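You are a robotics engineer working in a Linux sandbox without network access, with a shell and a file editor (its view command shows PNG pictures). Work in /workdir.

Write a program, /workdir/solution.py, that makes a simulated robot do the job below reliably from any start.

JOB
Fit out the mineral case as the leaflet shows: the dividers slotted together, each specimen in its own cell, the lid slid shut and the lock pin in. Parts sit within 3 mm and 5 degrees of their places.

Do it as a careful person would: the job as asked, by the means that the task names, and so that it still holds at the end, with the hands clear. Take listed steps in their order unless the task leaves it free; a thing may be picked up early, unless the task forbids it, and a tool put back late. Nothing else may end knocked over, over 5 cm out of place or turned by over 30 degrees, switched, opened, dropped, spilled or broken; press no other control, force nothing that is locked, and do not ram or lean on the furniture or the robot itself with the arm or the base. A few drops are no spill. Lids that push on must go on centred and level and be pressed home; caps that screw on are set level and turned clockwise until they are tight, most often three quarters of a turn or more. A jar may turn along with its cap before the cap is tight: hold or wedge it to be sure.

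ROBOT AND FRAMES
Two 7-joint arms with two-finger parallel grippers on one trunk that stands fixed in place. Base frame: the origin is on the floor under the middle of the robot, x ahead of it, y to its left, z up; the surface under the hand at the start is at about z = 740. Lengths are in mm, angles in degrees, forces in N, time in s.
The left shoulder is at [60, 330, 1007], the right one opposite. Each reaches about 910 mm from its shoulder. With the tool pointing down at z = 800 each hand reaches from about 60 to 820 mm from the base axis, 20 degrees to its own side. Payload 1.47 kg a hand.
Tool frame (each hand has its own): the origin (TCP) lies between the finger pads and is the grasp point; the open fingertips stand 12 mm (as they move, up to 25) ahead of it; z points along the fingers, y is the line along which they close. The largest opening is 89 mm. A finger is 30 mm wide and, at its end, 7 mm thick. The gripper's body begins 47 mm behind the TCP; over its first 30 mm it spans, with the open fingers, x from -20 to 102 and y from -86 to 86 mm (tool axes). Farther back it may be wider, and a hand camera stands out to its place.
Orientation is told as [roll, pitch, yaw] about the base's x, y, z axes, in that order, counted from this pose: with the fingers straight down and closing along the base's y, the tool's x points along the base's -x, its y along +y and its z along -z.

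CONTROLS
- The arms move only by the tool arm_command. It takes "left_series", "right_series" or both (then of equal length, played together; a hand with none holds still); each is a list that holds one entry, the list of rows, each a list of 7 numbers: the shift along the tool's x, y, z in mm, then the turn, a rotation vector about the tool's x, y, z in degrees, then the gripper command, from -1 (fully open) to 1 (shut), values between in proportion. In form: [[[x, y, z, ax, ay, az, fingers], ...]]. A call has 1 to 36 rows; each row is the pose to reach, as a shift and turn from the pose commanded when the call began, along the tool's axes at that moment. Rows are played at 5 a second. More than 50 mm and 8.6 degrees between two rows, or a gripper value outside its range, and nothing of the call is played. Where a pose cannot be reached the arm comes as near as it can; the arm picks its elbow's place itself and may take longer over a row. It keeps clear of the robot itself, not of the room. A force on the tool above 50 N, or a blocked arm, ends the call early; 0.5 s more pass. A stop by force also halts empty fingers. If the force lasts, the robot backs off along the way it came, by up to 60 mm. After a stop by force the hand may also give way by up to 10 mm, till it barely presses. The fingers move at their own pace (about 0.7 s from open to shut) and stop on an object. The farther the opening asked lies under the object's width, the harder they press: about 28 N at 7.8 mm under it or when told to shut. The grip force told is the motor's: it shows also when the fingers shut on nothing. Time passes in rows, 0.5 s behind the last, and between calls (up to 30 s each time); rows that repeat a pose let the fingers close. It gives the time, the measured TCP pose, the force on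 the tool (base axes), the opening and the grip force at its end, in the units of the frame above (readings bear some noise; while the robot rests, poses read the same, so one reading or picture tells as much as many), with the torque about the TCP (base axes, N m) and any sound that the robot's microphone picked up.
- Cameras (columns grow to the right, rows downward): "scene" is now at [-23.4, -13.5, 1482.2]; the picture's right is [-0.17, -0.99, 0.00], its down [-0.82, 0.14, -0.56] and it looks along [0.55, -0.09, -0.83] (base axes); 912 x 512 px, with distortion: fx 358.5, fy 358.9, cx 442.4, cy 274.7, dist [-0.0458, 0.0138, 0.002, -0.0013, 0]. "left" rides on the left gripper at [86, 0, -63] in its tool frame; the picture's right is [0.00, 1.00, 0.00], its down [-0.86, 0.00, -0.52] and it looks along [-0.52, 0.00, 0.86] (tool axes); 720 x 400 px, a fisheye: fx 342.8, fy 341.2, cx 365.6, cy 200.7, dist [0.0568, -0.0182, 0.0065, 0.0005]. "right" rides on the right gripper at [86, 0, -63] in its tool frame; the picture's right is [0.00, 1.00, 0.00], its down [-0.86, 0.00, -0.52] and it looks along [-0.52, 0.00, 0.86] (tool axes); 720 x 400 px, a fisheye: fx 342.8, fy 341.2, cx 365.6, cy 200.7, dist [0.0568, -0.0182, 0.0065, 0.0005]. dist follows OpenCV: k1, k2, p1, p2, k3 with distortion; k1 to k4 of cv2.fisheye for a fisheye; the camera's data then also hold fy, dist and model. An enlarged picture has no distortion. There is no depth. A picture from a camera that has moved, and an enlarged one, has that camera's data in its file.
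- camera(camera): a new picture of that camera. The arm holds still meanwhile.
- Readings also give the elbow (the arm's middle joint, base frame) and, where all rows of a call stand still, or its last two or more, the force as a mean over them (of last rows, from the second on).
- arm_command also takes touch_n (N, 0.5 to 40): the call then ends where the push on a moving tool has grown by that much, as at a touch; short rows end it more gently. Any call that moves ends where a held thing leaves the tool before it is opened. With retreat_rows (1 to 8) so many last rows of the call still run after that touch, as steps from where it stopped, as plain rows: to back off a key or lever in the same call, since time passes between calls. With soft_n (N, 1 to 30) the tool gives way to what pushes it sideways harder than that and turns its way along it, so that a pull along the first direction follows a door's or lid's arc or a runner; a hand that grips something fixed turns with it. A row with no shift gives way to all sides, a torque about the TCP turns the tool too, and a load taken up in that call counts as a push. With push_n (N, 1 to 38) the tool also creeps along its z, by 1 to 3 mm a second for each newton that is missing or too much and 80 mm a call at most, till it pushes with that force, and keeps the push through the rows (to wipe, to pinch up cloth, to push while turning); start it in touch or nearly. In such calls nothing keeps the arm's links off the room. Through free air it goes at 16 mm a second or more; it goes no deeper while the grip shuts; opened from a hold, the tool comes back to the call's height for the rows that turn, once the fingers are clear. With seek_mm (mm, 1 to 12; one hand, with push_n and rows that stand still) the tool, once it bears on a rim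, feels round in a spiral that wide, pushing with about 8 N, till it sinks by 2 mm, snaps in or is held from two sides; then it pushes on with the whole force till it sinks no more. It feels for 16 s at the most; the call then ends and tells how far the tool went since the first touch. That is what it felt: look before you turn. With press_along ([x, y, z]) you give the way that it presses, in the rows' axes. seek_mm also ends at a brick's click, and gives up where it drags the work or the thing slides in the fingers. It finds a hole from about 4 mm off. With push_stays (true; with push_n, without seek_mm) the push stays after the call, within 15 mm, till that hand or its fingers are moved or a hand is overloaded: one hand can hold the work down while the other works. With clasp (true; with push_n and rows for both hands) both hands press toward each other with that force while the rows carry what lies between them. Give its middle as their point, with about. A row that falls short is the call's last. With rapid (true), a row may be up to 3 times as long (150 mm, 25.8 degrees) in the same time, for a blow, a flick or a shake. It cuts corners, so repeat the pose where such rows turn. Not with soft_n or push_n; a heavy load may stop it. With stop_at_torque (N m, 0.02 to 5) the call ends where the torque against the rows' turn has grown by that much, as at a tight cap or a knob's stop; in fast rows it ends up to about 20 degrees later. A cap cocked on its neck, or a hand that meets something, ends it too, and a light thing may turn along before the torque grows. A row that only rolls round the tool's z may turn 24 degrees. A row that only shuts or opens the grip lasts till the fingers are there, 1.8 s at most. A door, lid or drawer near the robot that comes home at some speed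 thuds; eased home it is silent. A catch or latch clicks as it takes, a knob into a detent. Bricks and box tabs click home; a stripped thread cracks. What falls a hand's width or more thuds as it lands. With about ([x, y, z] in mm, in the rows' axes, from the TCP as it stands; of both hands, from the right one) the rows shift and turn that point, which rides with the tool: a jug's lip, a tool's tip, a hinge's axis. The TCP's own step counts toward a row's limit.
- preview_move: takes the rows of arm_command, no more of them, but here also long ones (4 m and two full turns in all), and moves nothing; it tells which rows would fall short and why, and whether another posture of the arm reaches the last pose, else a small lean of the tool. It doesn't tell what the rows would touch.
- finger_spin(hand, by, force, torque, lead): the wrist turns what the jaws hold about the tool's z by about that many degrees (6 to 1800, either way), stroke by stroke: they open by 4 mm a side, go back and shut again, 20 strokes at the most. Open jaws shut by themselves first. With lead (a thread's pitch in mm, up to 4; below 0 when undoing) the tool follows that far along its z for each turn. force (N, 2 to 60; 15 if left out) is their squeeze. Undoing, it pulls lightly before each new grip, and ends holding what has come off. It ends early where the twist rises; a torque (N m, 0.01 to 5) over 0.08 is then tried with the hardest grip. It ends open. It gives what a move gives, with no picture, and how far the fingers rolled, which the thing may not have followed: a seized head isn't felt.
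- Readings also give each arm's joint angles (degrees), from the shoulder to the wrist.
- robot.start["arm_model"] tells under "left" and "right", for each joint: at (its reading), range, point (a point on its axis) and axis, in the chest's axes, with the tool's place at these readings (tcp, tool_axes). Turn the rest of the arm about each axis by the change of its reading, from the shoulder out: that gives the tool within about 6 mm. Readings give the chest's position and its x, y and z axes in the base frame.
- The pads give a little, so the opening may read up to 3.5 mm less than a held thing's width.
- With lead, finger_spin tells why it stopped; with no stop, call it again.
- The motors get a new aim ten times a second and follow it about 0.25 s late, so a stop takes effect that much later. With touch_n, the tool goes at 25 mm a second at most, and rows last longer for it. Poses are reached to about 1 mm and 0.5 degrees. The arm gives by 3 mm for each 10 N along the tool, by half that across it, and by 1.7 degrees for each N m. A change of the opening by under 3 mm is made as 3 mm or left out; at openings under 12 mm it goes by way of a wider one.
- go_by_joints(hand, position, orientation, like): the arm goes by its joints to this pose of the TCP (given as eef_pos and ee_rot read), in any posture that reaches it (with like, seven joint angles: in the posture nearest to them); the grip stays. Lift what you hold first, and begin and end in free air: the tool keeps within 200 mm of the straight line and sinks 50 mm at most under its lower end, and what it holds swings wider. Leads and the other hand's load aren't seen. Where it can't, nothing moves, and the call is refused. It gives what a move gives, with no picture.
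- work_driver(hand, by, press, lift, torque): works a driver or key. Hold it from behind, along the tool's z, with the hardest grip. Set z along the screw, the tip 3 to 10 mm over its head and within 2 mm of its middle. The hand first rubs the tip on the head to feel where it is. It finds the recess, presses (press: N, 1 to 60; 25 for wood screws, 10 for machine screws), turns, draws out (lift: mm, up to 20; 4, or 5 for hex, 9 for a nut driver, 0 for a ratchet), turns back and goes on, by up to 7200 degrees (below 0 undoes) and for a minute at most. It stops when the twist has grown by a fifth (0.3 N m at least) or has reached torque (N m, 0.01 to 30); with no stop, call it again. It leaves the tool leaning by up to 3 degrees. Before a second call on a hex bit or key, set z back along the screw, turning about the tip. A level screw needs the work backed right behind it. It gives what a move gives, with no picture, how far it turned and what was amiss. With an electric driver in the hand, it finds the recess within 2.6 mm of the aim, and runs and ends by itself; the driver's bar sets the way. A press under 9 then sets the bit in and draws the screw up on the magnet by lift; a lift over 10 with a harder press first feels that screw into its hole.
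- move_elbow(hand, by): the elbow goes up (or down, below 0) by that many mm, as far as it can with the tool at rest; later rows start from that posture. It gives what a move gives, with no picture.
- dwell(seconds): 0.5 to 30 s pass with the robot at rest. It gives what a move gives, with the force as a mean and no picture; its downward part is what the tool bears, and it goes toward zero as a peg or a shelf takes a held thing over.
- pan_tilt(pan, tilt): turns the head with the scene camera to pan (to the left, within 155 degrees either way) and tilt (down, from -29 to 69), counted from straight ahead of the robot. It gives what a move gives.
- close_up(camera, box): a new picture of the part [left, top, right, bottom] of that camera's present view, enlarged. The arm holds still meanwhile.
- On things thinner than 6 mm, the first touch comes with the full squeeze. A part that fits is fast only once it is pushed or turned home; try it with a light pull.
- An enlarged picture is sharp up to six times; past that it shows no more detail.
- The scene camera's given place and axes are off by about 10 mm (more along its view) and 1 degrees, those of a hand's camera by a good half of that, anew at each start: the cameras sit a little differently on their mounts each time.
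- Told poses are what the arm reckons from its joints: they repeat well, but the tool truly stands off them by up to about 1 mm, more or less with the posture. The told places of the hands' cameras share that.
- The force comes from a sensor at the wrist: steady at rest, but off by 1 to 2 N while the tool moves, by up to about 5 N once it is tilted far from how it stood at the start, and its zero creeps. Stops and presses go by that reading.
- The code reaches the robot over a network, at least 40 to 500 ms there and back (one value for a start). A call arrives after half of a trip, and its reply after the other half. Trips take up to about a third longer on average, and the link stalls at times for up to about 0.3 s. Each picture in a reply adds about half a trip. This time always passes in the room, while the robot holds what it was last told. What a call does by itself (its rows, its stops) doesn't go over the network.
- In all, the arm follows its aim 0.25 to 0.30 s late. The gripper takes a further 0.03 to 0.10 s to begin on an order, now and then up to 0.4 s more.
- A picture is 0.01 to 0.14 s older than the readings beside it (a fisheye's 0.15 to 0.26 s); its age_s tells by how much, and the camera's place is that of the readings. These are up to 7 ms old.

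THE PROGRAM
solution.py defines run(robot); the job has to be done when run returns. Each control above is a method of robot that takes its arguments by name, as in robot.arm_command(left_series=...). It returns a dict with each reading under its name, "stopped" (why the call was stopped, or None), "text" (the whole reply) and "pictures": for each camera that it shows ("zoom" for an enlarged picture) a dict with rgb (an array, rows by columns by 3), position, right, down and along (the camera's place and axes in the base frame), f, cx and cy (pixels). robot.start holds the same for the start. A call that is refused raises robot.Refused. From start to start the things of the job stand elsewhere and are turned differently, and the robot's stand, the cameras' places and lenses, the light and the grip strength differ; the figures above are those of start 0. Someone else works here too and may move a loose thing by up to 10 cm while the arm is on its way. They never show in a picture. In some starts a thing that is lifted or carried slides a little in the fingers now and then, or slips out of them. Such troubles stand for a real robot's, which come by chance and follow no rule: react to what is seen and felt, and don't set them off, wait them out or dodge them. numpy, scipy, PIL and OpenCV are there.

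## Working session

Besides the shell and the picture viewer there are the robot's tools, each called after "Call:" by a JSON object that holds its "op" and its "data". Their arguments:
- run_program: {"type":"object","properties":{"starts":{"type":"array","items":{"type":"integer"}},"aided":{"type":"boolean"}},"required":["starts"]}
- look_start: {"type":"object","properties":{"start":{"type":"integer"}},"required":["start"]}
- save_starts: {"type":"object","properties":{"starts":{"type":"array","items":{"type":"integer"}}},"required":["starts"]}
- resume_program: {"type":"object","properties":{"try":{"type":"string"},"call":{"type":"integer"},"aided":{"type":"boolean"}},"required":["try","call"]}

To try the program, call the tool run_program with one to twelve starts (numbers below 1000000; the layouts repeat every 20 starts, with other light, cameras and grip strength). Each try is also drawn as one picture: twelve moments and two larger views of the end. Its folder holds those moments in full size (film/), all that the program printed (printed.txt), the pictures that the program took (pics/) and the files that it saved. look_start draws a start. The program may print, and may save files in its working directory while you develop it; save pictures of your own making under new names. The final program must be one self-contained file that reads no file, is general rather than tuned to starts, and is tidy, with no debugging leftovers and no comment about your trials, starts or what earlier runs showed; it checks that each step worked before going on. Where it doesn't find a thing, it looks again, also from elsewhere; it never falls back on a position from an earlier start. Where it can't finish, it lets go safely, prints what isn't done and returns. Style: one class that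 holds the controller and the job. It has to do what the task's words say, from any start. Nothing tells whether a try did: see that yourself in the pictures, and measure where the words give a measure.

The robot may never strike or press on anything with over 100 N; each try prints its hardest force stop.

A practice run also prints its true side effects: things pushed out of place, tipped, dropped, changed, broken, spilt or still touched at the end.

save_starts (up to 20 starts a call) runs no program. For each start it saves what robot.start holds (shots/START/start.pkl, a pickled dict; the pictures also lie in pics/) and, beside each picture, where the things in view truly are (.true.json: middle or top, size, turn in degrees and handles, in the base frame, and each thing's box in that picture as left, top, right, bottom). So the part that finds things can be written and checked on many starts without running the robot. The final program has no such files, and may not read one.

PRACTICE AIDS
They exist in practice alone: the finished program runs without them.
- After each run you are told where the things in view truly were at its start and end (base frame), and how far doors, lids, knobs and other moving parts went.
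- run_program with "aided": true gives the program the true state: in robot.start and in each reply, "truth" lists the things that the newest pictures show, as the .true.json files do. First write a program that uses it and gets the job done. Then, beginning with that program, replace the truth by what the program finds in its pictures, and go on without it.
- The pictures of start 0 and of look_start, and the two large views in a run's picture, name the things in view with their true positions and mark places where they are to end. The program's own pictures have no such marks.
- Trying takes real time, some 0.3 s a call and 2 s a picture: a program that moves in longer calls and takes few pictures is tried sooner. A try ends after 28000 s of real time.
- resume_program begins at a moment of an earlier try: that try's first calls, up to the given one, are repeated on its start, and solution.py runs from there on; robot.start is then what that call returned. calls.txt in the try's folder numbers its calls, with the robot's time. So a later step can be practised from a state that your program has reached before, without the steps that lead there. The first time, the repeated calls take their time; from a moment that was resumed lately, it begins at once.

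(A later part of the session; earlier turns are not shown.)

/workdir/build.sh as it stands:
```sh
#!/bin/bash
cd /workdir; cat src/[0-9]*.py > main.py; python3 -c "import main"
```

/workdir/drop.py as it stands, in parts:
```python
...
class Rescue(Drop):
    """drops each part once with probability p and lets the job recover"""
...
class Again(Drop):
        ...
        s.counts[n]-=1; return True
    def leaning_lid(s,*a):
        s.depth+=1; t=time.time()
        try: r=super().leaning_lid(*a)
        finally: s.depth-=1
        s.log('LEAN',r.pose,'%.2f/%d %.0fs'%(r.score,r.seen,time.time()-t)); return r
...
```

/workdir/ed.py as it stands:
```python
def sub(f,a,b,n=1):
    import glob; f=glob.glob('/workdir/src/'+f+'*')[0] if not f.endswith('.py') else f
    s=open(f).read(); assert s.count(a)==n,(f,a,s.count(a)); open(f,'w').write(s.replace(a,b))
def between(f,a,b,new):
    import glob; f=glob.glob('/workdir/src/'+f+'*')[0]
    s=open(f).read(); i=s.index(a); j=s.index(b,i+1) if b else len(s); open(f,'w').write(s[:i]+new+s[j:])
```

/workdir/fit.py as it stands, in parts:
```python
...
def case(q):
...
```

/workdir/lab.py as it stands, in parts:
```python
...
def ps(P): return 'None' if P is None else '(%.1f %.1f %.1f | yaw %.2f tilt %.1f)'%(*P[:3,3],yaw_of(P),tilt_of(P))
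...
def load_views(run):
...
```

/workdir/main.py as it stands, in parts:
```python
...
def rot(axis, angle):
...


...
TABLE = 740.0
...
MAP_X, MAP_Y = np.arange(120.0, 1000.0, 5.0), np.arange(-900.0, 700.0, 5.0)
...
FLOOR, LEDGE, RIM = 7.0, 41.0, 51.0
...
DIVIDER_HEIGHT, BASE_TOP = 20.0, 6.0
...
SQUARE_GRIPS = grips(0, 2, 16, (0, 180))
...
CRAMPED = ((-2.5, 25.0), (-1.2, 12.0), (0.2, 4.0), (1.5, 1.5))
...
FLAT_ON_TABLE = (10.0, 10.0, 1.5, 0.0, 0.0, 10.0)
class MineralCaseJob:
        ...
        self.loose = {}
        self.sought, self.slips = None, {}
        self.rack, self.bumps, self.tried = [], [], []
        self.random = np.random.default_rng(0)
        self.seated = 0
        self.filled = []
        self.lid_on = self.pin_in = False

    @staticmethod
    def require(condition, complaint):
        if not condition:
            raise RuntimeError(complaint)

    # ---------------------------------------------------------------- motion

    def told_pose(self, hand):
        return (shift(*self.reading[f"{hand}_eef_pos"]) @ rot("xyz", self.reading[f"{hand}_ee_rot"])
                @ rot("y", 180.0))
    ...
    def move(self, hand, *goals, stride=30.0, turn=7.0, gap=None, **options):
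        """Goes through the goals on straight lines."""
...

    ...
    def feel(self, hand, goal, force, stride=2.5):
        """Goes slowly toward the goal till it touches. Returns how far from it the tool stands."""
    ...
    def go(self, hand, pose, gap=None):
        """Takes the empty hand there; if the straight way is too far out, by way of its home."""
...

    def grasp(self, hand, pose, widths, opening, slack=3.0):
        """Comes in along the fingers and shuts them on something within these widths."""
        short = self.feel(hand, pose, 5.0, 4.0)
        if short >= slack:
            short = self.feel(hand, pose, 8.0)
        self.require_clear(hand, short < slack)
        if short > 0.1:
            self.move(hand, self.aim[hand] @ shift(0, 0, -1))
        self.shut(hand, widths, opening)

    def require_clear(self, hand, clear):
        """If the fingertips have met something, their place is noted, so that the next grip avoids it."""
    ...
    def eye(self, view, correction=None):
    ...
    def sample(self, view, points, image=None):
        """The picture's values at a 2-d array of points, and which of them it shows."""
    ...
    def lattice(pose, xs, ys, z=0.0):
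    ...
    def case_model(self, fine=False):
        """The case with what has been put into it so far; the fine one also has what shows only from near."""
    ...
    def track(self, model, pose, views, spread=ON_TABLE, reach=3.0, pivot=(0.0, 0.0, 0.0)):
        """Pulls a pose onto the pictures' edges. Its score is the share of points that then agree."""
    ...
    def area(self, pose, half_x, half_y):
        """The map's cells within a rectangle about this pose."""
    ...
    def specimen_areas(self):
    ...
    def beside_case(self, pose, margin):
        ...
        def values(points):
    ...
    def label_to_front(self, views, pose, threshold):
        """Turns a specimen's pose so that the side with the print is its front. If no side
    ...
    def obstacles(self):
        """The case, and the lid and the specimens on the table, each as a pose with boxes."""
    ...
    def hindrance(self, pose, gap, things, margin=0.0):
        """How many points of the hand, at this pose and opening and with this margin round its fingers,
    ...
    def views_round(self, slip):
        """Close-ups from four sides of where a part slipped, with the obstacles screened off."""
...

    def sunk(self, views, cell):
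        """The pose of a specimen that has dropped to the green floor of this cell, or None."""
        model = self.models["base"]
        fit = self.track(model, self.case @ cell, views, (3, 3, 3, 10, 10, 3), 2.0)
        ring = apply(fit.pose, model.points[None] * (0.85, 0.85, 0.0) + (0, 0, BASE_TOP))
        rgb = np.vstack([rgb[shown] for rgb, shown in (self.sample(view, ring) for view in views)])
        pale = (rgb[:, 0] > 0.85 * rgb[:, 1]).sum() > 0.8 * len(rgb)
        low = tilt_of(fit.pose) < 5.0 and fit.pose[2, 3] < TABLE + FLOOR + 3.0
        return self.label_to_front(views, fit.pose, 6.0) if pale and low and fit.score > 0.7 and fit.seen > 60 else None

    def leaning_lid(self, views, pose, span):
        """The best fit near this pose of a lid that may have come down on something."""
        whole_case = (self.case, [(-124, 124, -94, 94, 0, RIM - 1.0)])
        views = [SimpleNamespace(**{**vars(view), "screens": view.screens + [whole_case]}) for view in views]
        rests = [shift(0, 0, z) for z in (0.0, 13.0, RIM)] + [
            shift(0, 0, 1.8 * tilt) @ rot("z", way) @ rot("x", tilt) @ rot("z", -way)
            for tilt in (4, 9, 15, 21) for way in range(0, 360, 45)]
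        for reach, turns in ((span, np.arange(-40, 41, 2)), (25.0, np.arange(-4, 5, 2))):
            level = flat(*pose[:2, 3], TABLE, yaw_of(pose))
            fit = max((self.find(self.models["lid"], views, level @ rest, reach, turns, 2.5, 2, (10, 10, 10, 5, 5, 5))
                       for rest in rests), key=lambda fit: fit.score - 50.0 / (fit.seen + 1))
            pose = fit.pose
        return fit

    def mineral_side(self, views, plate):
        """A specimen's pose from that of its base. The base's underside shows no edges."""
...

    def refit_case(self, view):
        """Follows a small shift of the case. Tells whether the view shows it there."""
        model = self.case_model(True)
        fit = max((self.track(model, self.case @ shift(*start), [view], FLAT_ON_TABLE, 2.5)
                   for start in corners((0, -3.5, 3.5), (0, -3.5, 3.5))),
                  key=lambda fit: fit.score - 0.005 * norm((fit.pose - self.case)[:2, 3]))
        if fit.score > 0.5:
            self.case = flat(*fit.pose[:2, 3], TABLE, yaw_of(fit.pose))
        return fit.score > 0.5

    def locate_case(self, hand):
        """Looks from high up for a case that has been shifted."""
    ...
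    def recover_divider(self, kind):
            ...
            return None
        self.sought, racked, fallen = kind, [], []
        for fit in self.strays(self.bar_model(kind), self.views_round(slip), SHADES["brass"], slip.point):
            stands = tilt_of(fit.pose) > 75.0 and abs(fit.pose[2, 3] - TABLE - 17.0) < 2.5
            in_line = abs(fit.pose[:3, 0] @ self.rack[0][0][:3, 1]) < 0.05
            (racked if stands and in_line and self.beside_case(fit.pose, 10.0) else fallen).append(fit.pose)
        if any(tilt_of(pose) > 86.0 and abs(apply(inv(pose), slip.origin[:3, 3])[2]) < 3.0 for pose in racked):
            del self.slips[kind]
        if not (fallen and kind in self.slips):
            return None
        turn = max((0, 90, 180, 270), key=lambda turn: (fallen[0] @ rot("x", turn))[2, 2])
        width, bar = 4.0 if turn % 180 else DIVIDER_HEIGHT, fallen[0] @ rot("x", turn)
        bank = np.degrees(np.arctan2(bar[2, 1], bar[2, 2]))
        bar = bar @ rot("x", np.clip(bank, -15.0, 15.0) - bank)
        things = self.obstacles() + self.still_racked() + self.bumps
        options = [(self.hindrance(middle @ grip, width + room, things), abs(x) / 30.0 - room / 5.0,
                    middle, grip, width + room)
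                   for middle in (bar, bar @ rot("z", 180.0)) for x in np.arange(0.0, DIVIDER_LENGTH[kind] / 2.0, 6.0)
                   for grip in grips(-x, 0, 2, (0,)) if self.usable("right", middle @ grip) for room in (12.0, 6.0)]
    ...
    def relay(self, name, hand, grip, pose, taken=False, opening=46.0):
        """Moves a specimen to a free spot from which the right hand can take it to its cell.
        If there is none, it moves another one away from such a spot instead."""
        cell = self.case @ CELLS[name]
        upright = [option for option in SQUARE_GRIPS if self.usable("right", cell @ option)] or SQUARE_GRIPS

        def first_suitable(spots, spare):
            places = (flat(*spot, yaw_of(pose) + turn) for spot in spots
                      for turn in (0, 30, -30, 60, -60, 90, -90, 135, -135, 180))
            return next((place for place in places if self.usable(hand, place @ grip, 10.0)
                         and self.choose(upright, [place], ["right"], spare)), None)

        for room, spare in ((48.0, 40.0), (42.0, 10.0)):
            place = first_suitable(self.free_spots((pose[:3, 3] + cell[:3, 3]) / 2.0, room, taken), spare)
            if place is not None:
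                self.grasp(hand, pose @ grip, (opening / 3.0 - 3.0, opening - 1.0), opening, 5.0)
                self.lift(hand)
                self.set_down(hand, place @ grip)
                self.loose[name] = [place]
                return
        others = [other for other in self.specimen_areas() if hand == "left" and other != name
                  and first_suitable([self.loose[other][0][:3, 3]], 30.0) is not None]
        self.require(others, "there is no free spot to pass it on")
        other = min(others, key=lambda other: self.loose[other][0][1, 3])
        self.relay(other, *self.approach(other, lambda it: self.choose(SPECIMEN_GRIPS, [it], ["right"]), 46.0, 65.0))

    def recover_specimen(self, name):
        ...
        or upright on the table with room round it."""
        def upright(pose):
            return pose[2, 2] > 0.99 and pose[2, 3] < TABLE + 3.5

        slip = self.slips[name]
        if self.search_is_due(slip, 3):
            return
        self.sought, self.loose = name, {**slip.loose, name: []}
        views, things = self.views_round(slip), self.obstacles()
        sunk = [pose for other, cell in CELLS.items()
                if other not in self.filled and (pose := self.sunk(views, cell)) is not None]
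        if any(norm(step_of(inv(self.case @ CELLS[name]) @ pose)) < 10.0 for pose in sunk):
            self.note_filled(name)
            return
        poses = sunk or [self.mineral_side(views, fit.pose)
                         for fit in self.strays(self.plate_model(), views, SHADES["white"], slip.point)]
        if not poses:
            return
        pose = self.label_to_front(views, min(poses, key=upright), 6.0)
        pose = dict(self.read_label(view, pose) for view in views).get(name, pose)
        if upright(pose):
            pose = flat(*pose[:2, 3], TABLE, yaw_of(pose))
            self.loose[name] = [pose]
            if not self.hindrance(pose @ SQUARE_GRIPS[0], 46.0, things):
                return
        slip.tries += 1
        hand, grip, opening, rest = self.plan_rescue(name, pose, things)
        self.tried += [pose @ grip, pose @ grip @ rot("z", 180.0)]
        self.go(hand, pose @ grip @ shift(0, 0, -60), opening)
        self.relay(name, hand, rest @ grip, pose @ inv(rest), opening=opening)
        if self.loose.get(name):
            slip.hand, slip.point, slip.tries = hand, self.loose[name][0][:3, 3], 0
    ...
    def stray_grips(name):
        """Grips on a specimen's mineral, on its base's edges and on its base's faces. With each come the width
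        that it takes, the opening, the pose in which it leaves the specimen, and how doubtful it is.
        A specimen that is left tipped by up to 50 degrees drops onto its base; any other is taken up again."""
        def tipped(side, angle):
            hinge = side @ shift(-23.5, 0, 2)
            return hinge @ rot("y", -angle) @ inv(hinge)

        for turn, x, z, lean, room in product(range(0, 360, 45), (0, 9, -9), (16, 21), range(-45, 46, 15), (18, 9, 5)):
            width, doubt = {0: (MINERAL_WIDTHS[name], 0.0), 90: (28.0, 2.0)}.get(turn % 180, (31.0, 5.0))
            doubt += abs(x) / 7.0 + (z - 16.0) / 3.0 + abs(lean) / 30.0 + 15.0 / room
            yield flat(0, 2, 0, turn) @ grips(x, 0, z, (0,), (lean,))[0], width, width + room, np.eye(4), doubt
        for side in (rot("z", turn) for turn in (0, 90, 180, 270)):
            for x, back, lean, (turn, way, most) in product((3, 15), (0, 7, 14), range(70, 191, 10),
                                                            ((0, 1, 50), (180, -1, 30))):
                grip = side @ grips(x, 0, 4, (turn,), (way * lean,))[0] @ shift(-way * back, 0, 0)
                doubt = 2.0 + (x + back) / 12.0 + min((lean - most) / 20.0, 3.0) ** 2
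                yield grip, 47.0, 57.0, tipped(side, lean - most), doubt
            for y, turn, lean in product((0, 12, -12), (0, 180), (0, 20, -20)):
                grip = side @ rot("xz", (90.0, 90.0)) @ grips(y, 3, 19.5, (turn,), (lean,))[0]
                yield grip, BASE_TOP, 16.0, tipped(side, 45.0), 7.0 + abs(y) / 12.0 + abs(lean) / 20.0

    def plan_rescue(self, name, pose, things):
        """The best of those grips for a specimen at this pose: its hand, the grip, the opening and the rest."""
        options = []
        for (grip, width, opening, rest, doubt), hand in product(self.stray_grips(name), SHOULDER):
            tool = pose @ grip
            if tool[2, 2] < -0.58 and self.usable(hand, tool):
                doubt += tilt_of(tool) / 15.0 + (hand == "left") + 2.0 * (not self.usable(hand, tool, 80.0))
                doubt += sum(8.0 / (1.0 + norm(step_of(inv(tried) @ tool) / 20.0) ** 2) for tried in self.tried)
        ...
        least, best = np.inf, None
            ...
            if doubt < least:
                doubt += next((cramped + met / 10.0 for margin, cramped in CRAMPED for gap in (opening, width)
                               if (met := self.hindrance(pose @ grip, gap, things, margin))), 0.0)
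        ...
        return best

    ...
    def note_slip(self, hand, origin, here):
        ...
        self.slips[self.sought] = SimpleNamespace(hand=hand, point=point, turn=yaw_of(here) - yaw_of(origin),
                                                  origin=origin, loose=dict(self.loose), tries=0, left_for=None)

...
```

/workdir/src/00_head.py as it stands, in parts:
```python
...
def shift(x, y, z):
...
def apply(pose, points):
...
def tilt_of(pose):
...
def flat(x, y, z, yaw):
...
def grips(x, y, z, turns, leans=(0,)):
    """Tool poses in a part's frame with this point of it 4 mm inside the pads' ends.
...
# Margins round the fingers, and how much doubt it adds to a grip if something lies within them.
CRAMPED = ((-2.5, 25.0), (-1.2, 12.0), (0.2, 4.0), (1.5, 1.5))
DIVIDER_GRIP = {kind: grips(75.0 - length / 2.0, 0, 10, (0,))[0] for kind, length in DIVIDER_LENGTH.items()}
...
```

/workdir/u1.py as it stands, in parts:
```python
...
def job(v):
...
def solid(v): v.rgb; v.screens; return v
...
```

```bash
cd /workdir && cat > /tmp/e.py <<'EOF'
from ed import *
between('60','    def sunk(','    def leaning_lid','''    def sunk(self, views, cell):
        """The pose of a specimen that has dropped to the floor of this cell, or None.
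        Its base is nearly as bright as the dividers' tops, while the floor is dark."""
        def red(pose, scale, height):
            ring = apply(pose, model.points[None] * (scale, scale, 0.0) + (0, 0, height))
            samples = [self.sample(view, ring) for view in views]
            return np.concatenate([rgb[shown, 0] + 10.0 for rgb, shown in samples] + [[10.0]])

        model, seat = self.models["base"], self.case @ cell
        fit = self.track(model, seat, views, (3, 3, 3, 10, 10, 3), 2.0)
        pale = np.percentile(red(fit.pose, 0.85, BASE_TOP), 25) > 0.42 * np.median(red(seat, 1.15, DIVIDER_HEIGHT))
        low = tilt_of(fit.pose) < 5.0 and fit.pose[2, 3] < TABLE + FLOOR + 3.0
        return self.label_to_front(views, fit.pose, 6.0) if pale and low and fit.score > 0.7 and fit.seen > 60 else None

    def look_further(self, slip):
        """Moves the next search for a slipped part on: to where the table was bare before and is so no longer,
        to the case, and to where the part was picked up."""
        known = np.any([slip.occupied, self.area(self.case, 140.0, 110.0), *self.specimen_areas().values()], 0)
        fresh = ndimage.gaussian_filter(1.0 * (self.occupied & ~ndimage.binary_dilation(known)), 4.0)
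        points = self.lattice(np.eye(4), MAP_X, MAP_Y, TABLE).reshape(-1, 3)
        patch = points[np.argmax(fresh.ravel() - norm(points - slip.point, axis=1) / 2000.0)]
        slip.point = np.r_[(patch, self.case[:, 3], slip.origin[:, 3])[slip.searches % 3][:2], TABLE]
        slip.searches += 1

''')
sub('70','''    def refit_case(self, view):
        """Follows a small shift of the case. Tells whether the view shows it there."""''','''    def refit_case(self, *views):
        """Follows a small shift of the case. Tells whether the views show it there."""''')
sub('70','self.case @ shift(*start), [view], FLAT_ON_TABLE, 2.5)','self.case @ shift(*start), views, FLAT_ON_TABLE, 2.5)')
between('25','    def grasp(','        self.require_clear(hand, short < slack)','''    def grasp(self, hand, pose, widths, opening, slack=3.0, asides=(0.0,)):
        """Comes in along the fingers and shuts them on something within these widths.
        If they touch too early, they try again by these steps to the side."""
        short = self.feel(hand, pose, 5.0, 4.0)
        for aside in asides:
            if short >= slack:
                self.move(hand, pose @ shift(0, aside, -short - 4.0))
                short = self.feel(hand, pose @ shift(0, aside, 0), 6.0)
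''')
sub('80','opening - 1.0), opening, 5.0)','opening - 1.0), opening, 5.0, (2.5, -2.5))')
sub('80','yield flat(0, 2, 0, turn) @ grips(x, 0, z, (0,), (lean,))[0]','yield rot("z", turn) @ grips(x, 0, z, (0,), (lean,))[0]')
sub('80','min((lean - most) / 20.0, 3.0) ** 2','min((lean - most) / 18.0, 4.0) ** 2')
sub('80','''        if not poses:
            return
        pose = self.label''','''        self.look_further(slip)
        if not poses:
            return
        pose = self.label''')
sub('80','views, things = self.views_round(slip), self.obstacles()','views = self.views_round(slip)')
between('80','            if not self.hindrance(pose @ SQUARE_GRIPS[0], 46.0, things)','    @staticmethod\n    def stray_grips','''            if not self.hindrance(pose @ SQUARE_GRIPS[0], 46.0, self.obstacles()):
                return
        if not self.beside_case(pose, 0.0):
            self.refit_case(*views)
        slip.point, slip.tries = np.r_[pose[:2, 3], TABLE], slip.tries + 1
        hand, grip, opening, rest = self.plan_rescue(name, pose, self.obstacles())
        self.tried += [pose @ grip, pose @ grip @ rot("z", 180.0)]
        self.go(hand, pose @ grip @ shift(0, 0, -60), opening)
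        self.relay(name, hand, rest @ grip, pose @ inv(rest), opening=opening)
        if self.loose.get(name):
            slip.hand, slip.point, slip.tries = hand, self.loose[name][0][:3, 3], 0
        self.require(rest[2, 2] > 0.6, f"the {name} is not upright yet")

''')
sub('80','''        if not (fallen and kind in self.slips):
            return None''','''        if not (fallen and kind in self.slips):
            self.look_further(slip)
            return None''')
sub('80','''origin=origin, loose=dict(self.loose), tries=0, left_for=None)''','''origin=origin, loose=dict(self.loose), occupied=self.occupied,
                                                  searches=0, tries=0, left_for=None)''')
EOF
PYTHONPATH=. python3 /tmp/e.py && ./build.sh && cat > w11.py <<'EOF'
from u1 import *
V=load_views('runs/048_start106'); L=[v for v in V.values() if v.by=='views_round']
for g in (0,12,len(L)-4):
    vs=[solid(v) for v in L[g:g+4]]; j=job(vs[0]); j.loose['pyrite']=[]
    for v in vs: v.screens=v.screens[:1]+j.obstacles()
    a=j.case; print([v.n for v in vs],ps(a),j.refit_case(*vs),ps(j.case),j.track(j.case_model(True),j.case,vs,FLAT_ON_TABLE,2.5).score)
EOF
python3 w11.py
```

```text
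[16, 19, 22, 25] (502.9 -222.9 740.0 | yaw -90.23 tilt 0.0) True (502.8 -226.1 740.0 | yaw -90.21 tilt 0.0) 0.30038022813688214
[180, 183, 186, 189] (502.9 -222.9 740.0 | yaw -90.23 tilt 0.0) True (501.6 -222.8 740.0 | yaw -90.31 tilt 0.0) 0.0
[360, 363, 366, 369] (514.0 -225.1 740.0 | yaw -94.23 tilt 0.0) True (513.9 -226.7 740.0 | yaw -94.02 tilt 0.0) 0.7086092715231788
```

Call:
{"op": "resume_program", "data": {"try": "044_start106", "call": 242}}

```text
start 106: the program ran to its end; ended at 762 s after 58 calls; force stops 0; side effects: none; picture: runs/053_start106/film.png
truly, at the start (base frame, mm): mineral case middle [503.0, -223.0, 765.0], turned -90.0 degrees; short divider middle [314.0, -504.0, 757.0], turned -85.0 degrees; short divider middle [344.0, -501.0, 757.0], turned -85.0 degrees; short divider middle [374.0, -498.0, 757.0], turned -85.0 degrees; long divider middle [403.0, -496.0, 757.0], turned -85.0 degrees; long divider middle [433.0, -493.0, 757.0], turned -85.0 degrees; pyrite specimen middle [501.0, 235.0, 755.0], turned -89.0 degrees; malachite specimen middle [377.0, 268.0, 755.0], turned -37.0 degrees; quartz specimen middle [451.0, 122.0, 755.0], turned -41.0 degrees; garnet specimen middle [435.0, -14.0, 753.0], turned -14.0 degrees; lapis specimen middle [336.0, -199.0, 754.0], turned -166.0 degrees; calcite specimen middle [519.0, 13.0, 753.0], turned -86.0 degrees; obsidian specimen middle [353.0, 109.0, 755.0], turned 149.0 degrees; sulphur specimen middle [347.0, -127.0, 755.0], turned 179.0 degrees; amethyst specimen middle [616.0, -38.0, 755.0], turned -28.0 degrees; galena specimen middle [588.0, 164.0, 754.0], turned -114.0 degrees
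truly, at the end (base frame, mm): mineral case middle [504.0, -222.0, 765.0], turned -91.0 degrees; short divider middle [503.0, -273.0, 757.0], turned -1.0 degrees; short divider middle [504.0, -219.0, 757.0], turned -1.0 degrees; short divider middle [505.0, -165.0, 757.0], turned -1.0 degrees; long divider middle [477.0, -219.0, 757.0], turned 89.0 degrees; long divider middle [531.0, -220.0, 757.0], turned 89.0 degrees; pyrite specimen middle [560.0, -139.0, 762.0], turned -92.0 degrees; malachite specimen middle [377.0, 268.0, 755.0], turned -37.0 degrees; quartz specimen middle [451.0, 122.0, 755.0], turned -41.0 degrees; garnet specimen middle [435.0, -14.0, 753.0], turned -14.0 degrees; lapis specimen middle [336.0, -199.0, 754.0], turned -166.0 degrees; calcite specimen middle [519.0, 13.0, 753.0], turned -86.0 degrees; obsidian specimen middle [353.0, 109.0, 755.0], turned 149.0 degrees; sulphur specimen middle [347.0, -127.0, 755.0], turned 179.0 degrees; amethyst specimen middle [616.0, -38.0, 755.0], turned -28.0 degrees; galena specimen middle [588.0, 164.0, 754.0], turned -114.0 degrees
place_specimen('pyrite',): lost.
Not done: malachite, quartz, garnet, lapis, calcite, obsidian, sulphur, amethyst, galena, rhodonite, amazonite, the lid, the pin, taking the hands clear
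```

Call:
{"op": "resume_program", "data": {"try": "044_start109", "call": 608}}

```text
start 109: the program ran to its end; ended at 1741 s after 150 calls; force stops 0; side effects: none; picture: runs/054_start109/film.png
truly, at the start (base frame, mm): mineral case middle [469.0, -219.0, 765.0], turned -90.0 degrees; short divider middle [264.0, -481.0, 757.0], turned -91.0 degrees; short divider middle [294.0, -481.0, 757.0], turned -91.0 degrees; short divider middle [324.0, -482.0, 757.0], turned -91.0 degrees; long divider middle [354.0, -483.0, 757.0], turned -91.0 degrees; long divider middle [384.0, -483.0, 757.0], turned -91.0 degrees; pyrite specimen middle [313.0, -40.0, 755.0], turned 166.0 degrees; malachite specimen middle [619.0, 146.0, 755.0], turned -45.0 degrees; quartz specimen middle [278.0, 44.0, 755.0], turned 107.0 degrees; garnet specimen middle [313.0, -181.0, 753.0], turned -137.0 degrees; lapis specimen middle [277.0, -296.0, 754.0], turned -73.0 degrees; calcite specimen middle [534.0, 96.0, 753.0], turned -57.0 degrees; obsidian specimen middle [421.0, -46.0, 755.0], turned 57.0 degrees; sulphur specimen middle [545.0, 315.0, 755.0], turned -4.0 degrees; amethyst specimen middle [629.0, 275.0, 755.0], turned 56.0 degrees; galena specimen middle [609.0, -140.0, 754.0], turned -175.0 degrees
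truly, at the end (base frame, mm): mineral case middle [478.0, -222.0, 765.0], turned -89.0 degrees; short divider middle [479.0, -273.0, 757.0], turned 1.0 degrees; short divider middle [477.0, -165.0, 757.0], turned 1.0 degrees; short divider middle [478.0, -218.0, 757.0], turned 1.0 degrees; long divider middle [451.0, -219.0, 757.0], turned 91.0 degrees; long divider middle [505.0, -218.0, 757.0], turned 91.0 degrees; pyrite specimen middle [529.0, -137.0, 762.0], turned -89.0 degrees; malachite specimen middle [531.0, -190.0, 762.0], turned -89.0 degrees; quartz specimen middle [532.0, -244.0, 762.0], turned -88.0 degrees; garnet specimen middle [533.0, -299.0, 760.0], turned -89.0 degrees; lapis specimen middle [477.0, -139.0, 761.0], turned -89.0 degrees; calcite specimen middle [477.0, -192.0, 760.0], turned -89.0 degrees; obsidian specimen middle [478.0, -246.0, 762.0], turned -89.0 degrees; sulphur specimen middle [545.0, 315.0, 755.0], turned -4.0 degrees; amethyst specimen middle [629.0, 275.0, 755.0], turned 56.0 degrees; galena specimen middle [609.0, -140.0, 754.0], turned -175.0 degrees
place_specimen('obsidian',): lost.
place_specimen('obsidian',): the fingers met something on their way down.
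place_specimen('obsidian',): the fingers met something on their way down.
place_specimen('obsidian',): the obsidian is not upright yet.
Not done: sulphur, amethyst, galena, rhodonite, amazonite, the lid, the pin, taking the hands clear
```

```bash
cd /workdir && cat > /tmp/e.py <<'EOF'
from ed import *
sub('70','''    def refit_case(self, *views):
        """Follows a small shift of the case. Tells whether the views show it there."""''','''    def refit_case(self, view):
        """Follows a small shift of the case. Tells whether the view shows it there."""''')
sub('70','self.case @ shift(*start), views, FLAT_ON_TABLE, 2.5)','self.case @ shift(*start), [view], FLAT_ON_TABLE, 2.5)')
sub('80','self.refit_case(*views)','self.locate_case(slip.hand)')
EOF
PYTHONPATH=. python3 /tmp/e.py && ./build.sh; grep -A12 "PLAN" runs/054_start109/log.txt | grep -v "feel\|relay\|go_by" | sed -E 's/ STOP (stopped in row [0-9]+).*/ \1/; s/q\[.*\]//' | cut -c1-190 | head -40
```

```text
   PLAN right open 57 at [-2.  0. -2.] z[ 1.  -0.   0.2] y[-0. -1.  0.] tip 50 tilt 51 hind [17, 23, 29, 36] in case (-83.4 -50.2 37.4 | yaw 49.19 tilt 36.6)
#26 t1398.8  right=35 -> [475.5, -165.0, 831.9] [28.0, -44.8, 114.0] F[0.0, -0.5, -0.8]  gap 56.8   
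#27 t1401.5  right=16 touch_n=5.0 -> [460.2, -156.8, 817.7] [27.3, -44.4, 114.4] F[-0.9, -0.5, 0.6]  gap 56.8  stopped in row 9
#28 t1402.6  right=1 -> [460.5, -161.5, 821.0] [27.8, -45.2, 114.0] F[-0.6, -0.6, -0.9]  gap 56.8   
#29 t1406.7  right=18 touch_n=6.0 -> [440.6, -149.3, 802.3] [27.4, -44.6, 114.4] F[-0.6, -0.8, 2.7] T[-0.27, -0.26, -0.12] gap 56.8  stopped in row 16
#30 t1407.8  right=1 -> [444.6, -148.3, 803.4] [28.7, -45.0, 113.1] F[-3.4, -1.0, 1.9] T[0.02, 0.01, -0.09] gap 56.4   
#31 t1409.6  right=7 touch_n=6.0 -> [443.5, -146.8, 802.2] [28.1, -44.8, 113.7] F[-2.5, -0.4, 1.3] T[0.01, -0.05, -0.08] gap 56.4  stopped in row 5
#32 t1411.1  right=3 -> [444.3, -146.8, 802.5] [28.2, -45.1, 113.6] F[-3.5, -0.2, 4.0] T[-0.14, -0.14, -0.08] gap 56.4   
#33 t1413.0  right=5 -> [485.7, -170.7, 838.9] [28.3, -45.3, 113.1] F[-0.4, -0.4, -0.8]  gap 56.8   
--
   PLAN right open 57 at [-14.   0.  -2.] z[ 1.  -0.   0.2] y[-0. -1.  0.] tip 50 tilt 54 hind [16, 18, 20, 22] in case (-81.9 -49.4 37.6 | yaw 50.27 tilt 32.9)
#57 t1491.7  right=35 -> [493.4, -178.9, 833.2] [27.8, -48.4, 115.9] F[-0.2, -0.6, -0.8]  gap 56.8   
#58 t1493.6  right=15 touch_n=5.0 -> [485.2, -174.5, 827.7] [27.6, -48.1, 116.1] F[-0.4, -0.3, -0.2]  gap 56.8  stopped in row 5
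#59 t1494.7  right=1 -> [485.8, -179.1, 829.8] [27.2, -48.6, 115.8] F[-0.3, -0.8, -1.0]  gap 56.8   
#60 t1496.6  right=22 touch_n=6.0 -> [482.3, -176.4, 827.3] [27.0, -48.2, 116.0] F[-1.5, -0.3, 1.7] T[-0.06, -0.15, -0.14] gap 56.8  stopped in row 5
#61 t1497.8  right=1 -> [488.7, -175.6, 828.1] [27.2, -48.7, 116.2] F[0.0, -0.9, 0.3]  gap 56.8   
#62 t1499.5  right=21 touch_n=6.0 -> [486.8, -173.6, 828.1] [26.7, -48.5, 116.8] F[-1.1, -0.6, 0.1]  gap 56.8  stopped in row 4
#63 t1501.0  right=3 -> [488.0, -174.7, 827.8] [26.8, -48.6, 116.8] F[0.1, -0.4, 2.1] T[-0.1, -0.22, -0.04] gap 56.8   
#64 t1502.9  right=5 -> [529.5, -198.8, 861.6] [27.2, -49.1, 116.5] F[-0.6, -0.7, -1.0]  gap 56.8   
--
   PLAN right open 57 at [-22.   0.   5.] z[ 0.2 -0.   1. ] y[0. 1. 0.] tip 140 tilt 25 hind [1, 7, 14, 16] in case (-81.9 -49.4 37.7 | yaw 50.23 tilt 33.0)
#88 t1578.8  right=6 -> [441.3, -119.7, 856.8] [-19.0, -17.2, -36.9] F[0.0, 0.2, 0.1]  gap 56.8   
#89 t1582.7  right=15 touch_n=5.0 -> [442.3, -145.9, 802.6] [-19.0, -17.2, -36.8] F[-0.2, -0.1, -0.1]  gap 56.8   
#90 t1584.4  right=3 -> [442.5, -145.5, 802.9] [-18.9, -17.2, -36.8] F[0.0, 0.0, -0.1]  gap 47.2   
#91 t1586.1  right=4 -> [442.7, -145.9, 828.0] [-18.9, -17.2, -36.8] F[0.0, -0.1, -0.4]  gap 47.2   
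#92 t1588.7  right=8 -> [335.8, -184.5, 827.1] [-0.4, -30.0, -44.2] F[0.0, 0.3, 0.0]  gap 47.2   
#93 t1591.5  right=10 touch_n=4.0 -> [346.0, -193.8, 802.5] [-0.5, -30.0, -44.2] F[-0.4, 0.0, 0.3]  gap 47.2  stopped in row 10
#94 t1592.8  right=8 touch_n=3.0 -> [346.2, -195.5, 800.9] [-0.5, -30.0, -44.3] F[-1.2, -0.2, 0.5]  gap 47.2  stopped in row 3
#95 t1594.5  right=3 -> [346.2, -194.9, 800.1] [-0.5, -30.0, -44.2] F[-2.6, 0.6, -0.1] T[-0.03, 0.01, 0.03] gap 56.8   
--
   PLAN right open 16 at [20. -0.  3.] z[-1.  0. -0.] y[-0.  0.  1.] tip 45 tilt 32 hind [0, 0, 0, 0] in case (-45.7 -145.3 23.8 | yaw -134.61 tilt 58.5)
#122 t1680.7  right=20 -> [371.2, -217.6, 848.9] [-31.4, 0.1, -132.7] F[-0.4, -0.3, -0.2]  gap 15.5   
#123 t1684.9  right=16 touch_n=5.0 -> [348.1, -196.1, 797.3] [-31.4, 0.2, -132.6] F[-0.6, -0.2, -0.4]  gap 15.5   
#124 t1686.6  right=3 -> [348.2, -196.3, 797.4] [-31.4, 0.2, -132.7] F[-0.6, -0.1, 0.0]  gap 6.0   
#125 t1688.4  right=4 -> [348.6, -196.6, 822.0] [-31.3, 0.2, -132.6] F[-0.5, 0.1, -0.8]  gap 6.0   
#126 t1693.1  right=16 -> [277.7, -233.6, 820.1] [45.2, -0.3, -132.4] F[0.2, -0.1, -0.2]  gap 6.0   
#127 t1696.1  right=10 touch_n=4.0 -> [297.0, -251.6, 793.9] [45.2, -0.3, -132.5] F[0.1, 0.2, -0.2]  gap 6.0   
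#128 t1697.8  right=4 touch_n=3.0 -> [301.0, -255.0, 786.6] [45.2, -0.3, -132.5] F[0.5, -0.1, -0.8]  gap 6.0   
#129 t1699.4  right=3 -> [301.4, -255.3, 787.1] [45.2, -0.3, -132.5] F[-0.1, 0.1, -0.1]  gap 16.0   
```

```bash
cd /workdir && cat > /tmp/e.py <<'EOF'
from ed import *
between('80','            for y, turn, lean in product((0, 12','    def plan_rescue','''            for y, turn, lean, askew in product((0, 12, -12), (0, 180), (0, 20, -20, 40, -40), (0, 15, -15)):
                grip = side @ shift(19.5, y, 3) @ rot("xz", (90 + askew, 90)) @ grips(0, 0, 0, (turn,), (lean,))[0]
                doubt = 7.0 + abs(y) / 12.0 + abs(lean) / 20.0 + abs(askew) / 7.0
                yield grip, BASE_TOP, 17.0, tipped(side, 45.0), doubt

''')
sub('80','''cramped + met / 10.0 for margin, cramped in CRAMPED for gap''','''cramped * (1 + met / 20) for margin, cramped in CRAMPED for gap''')
sub('00','((-2.5, 25.0), (-1.2, 12.0), (0.2, 4.0), (1.5, 1.5))','((-2.5, 22.0), (-1.2, 9.0), (0.2, 2.5), (1.5, 1.0))')
EOF
PYTHONPATH=. python3 /tmp/e.py && ./build.sh; cat > solution.py <<'EOF'
import sys; sys.path.insert(0,'/workdir')
from drop import *
def run(robot): Rescue(robot,{'place_specimen':0.85},'place_specimen',(0.65,1)).run()
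EOF
```

```text
(no output)
```

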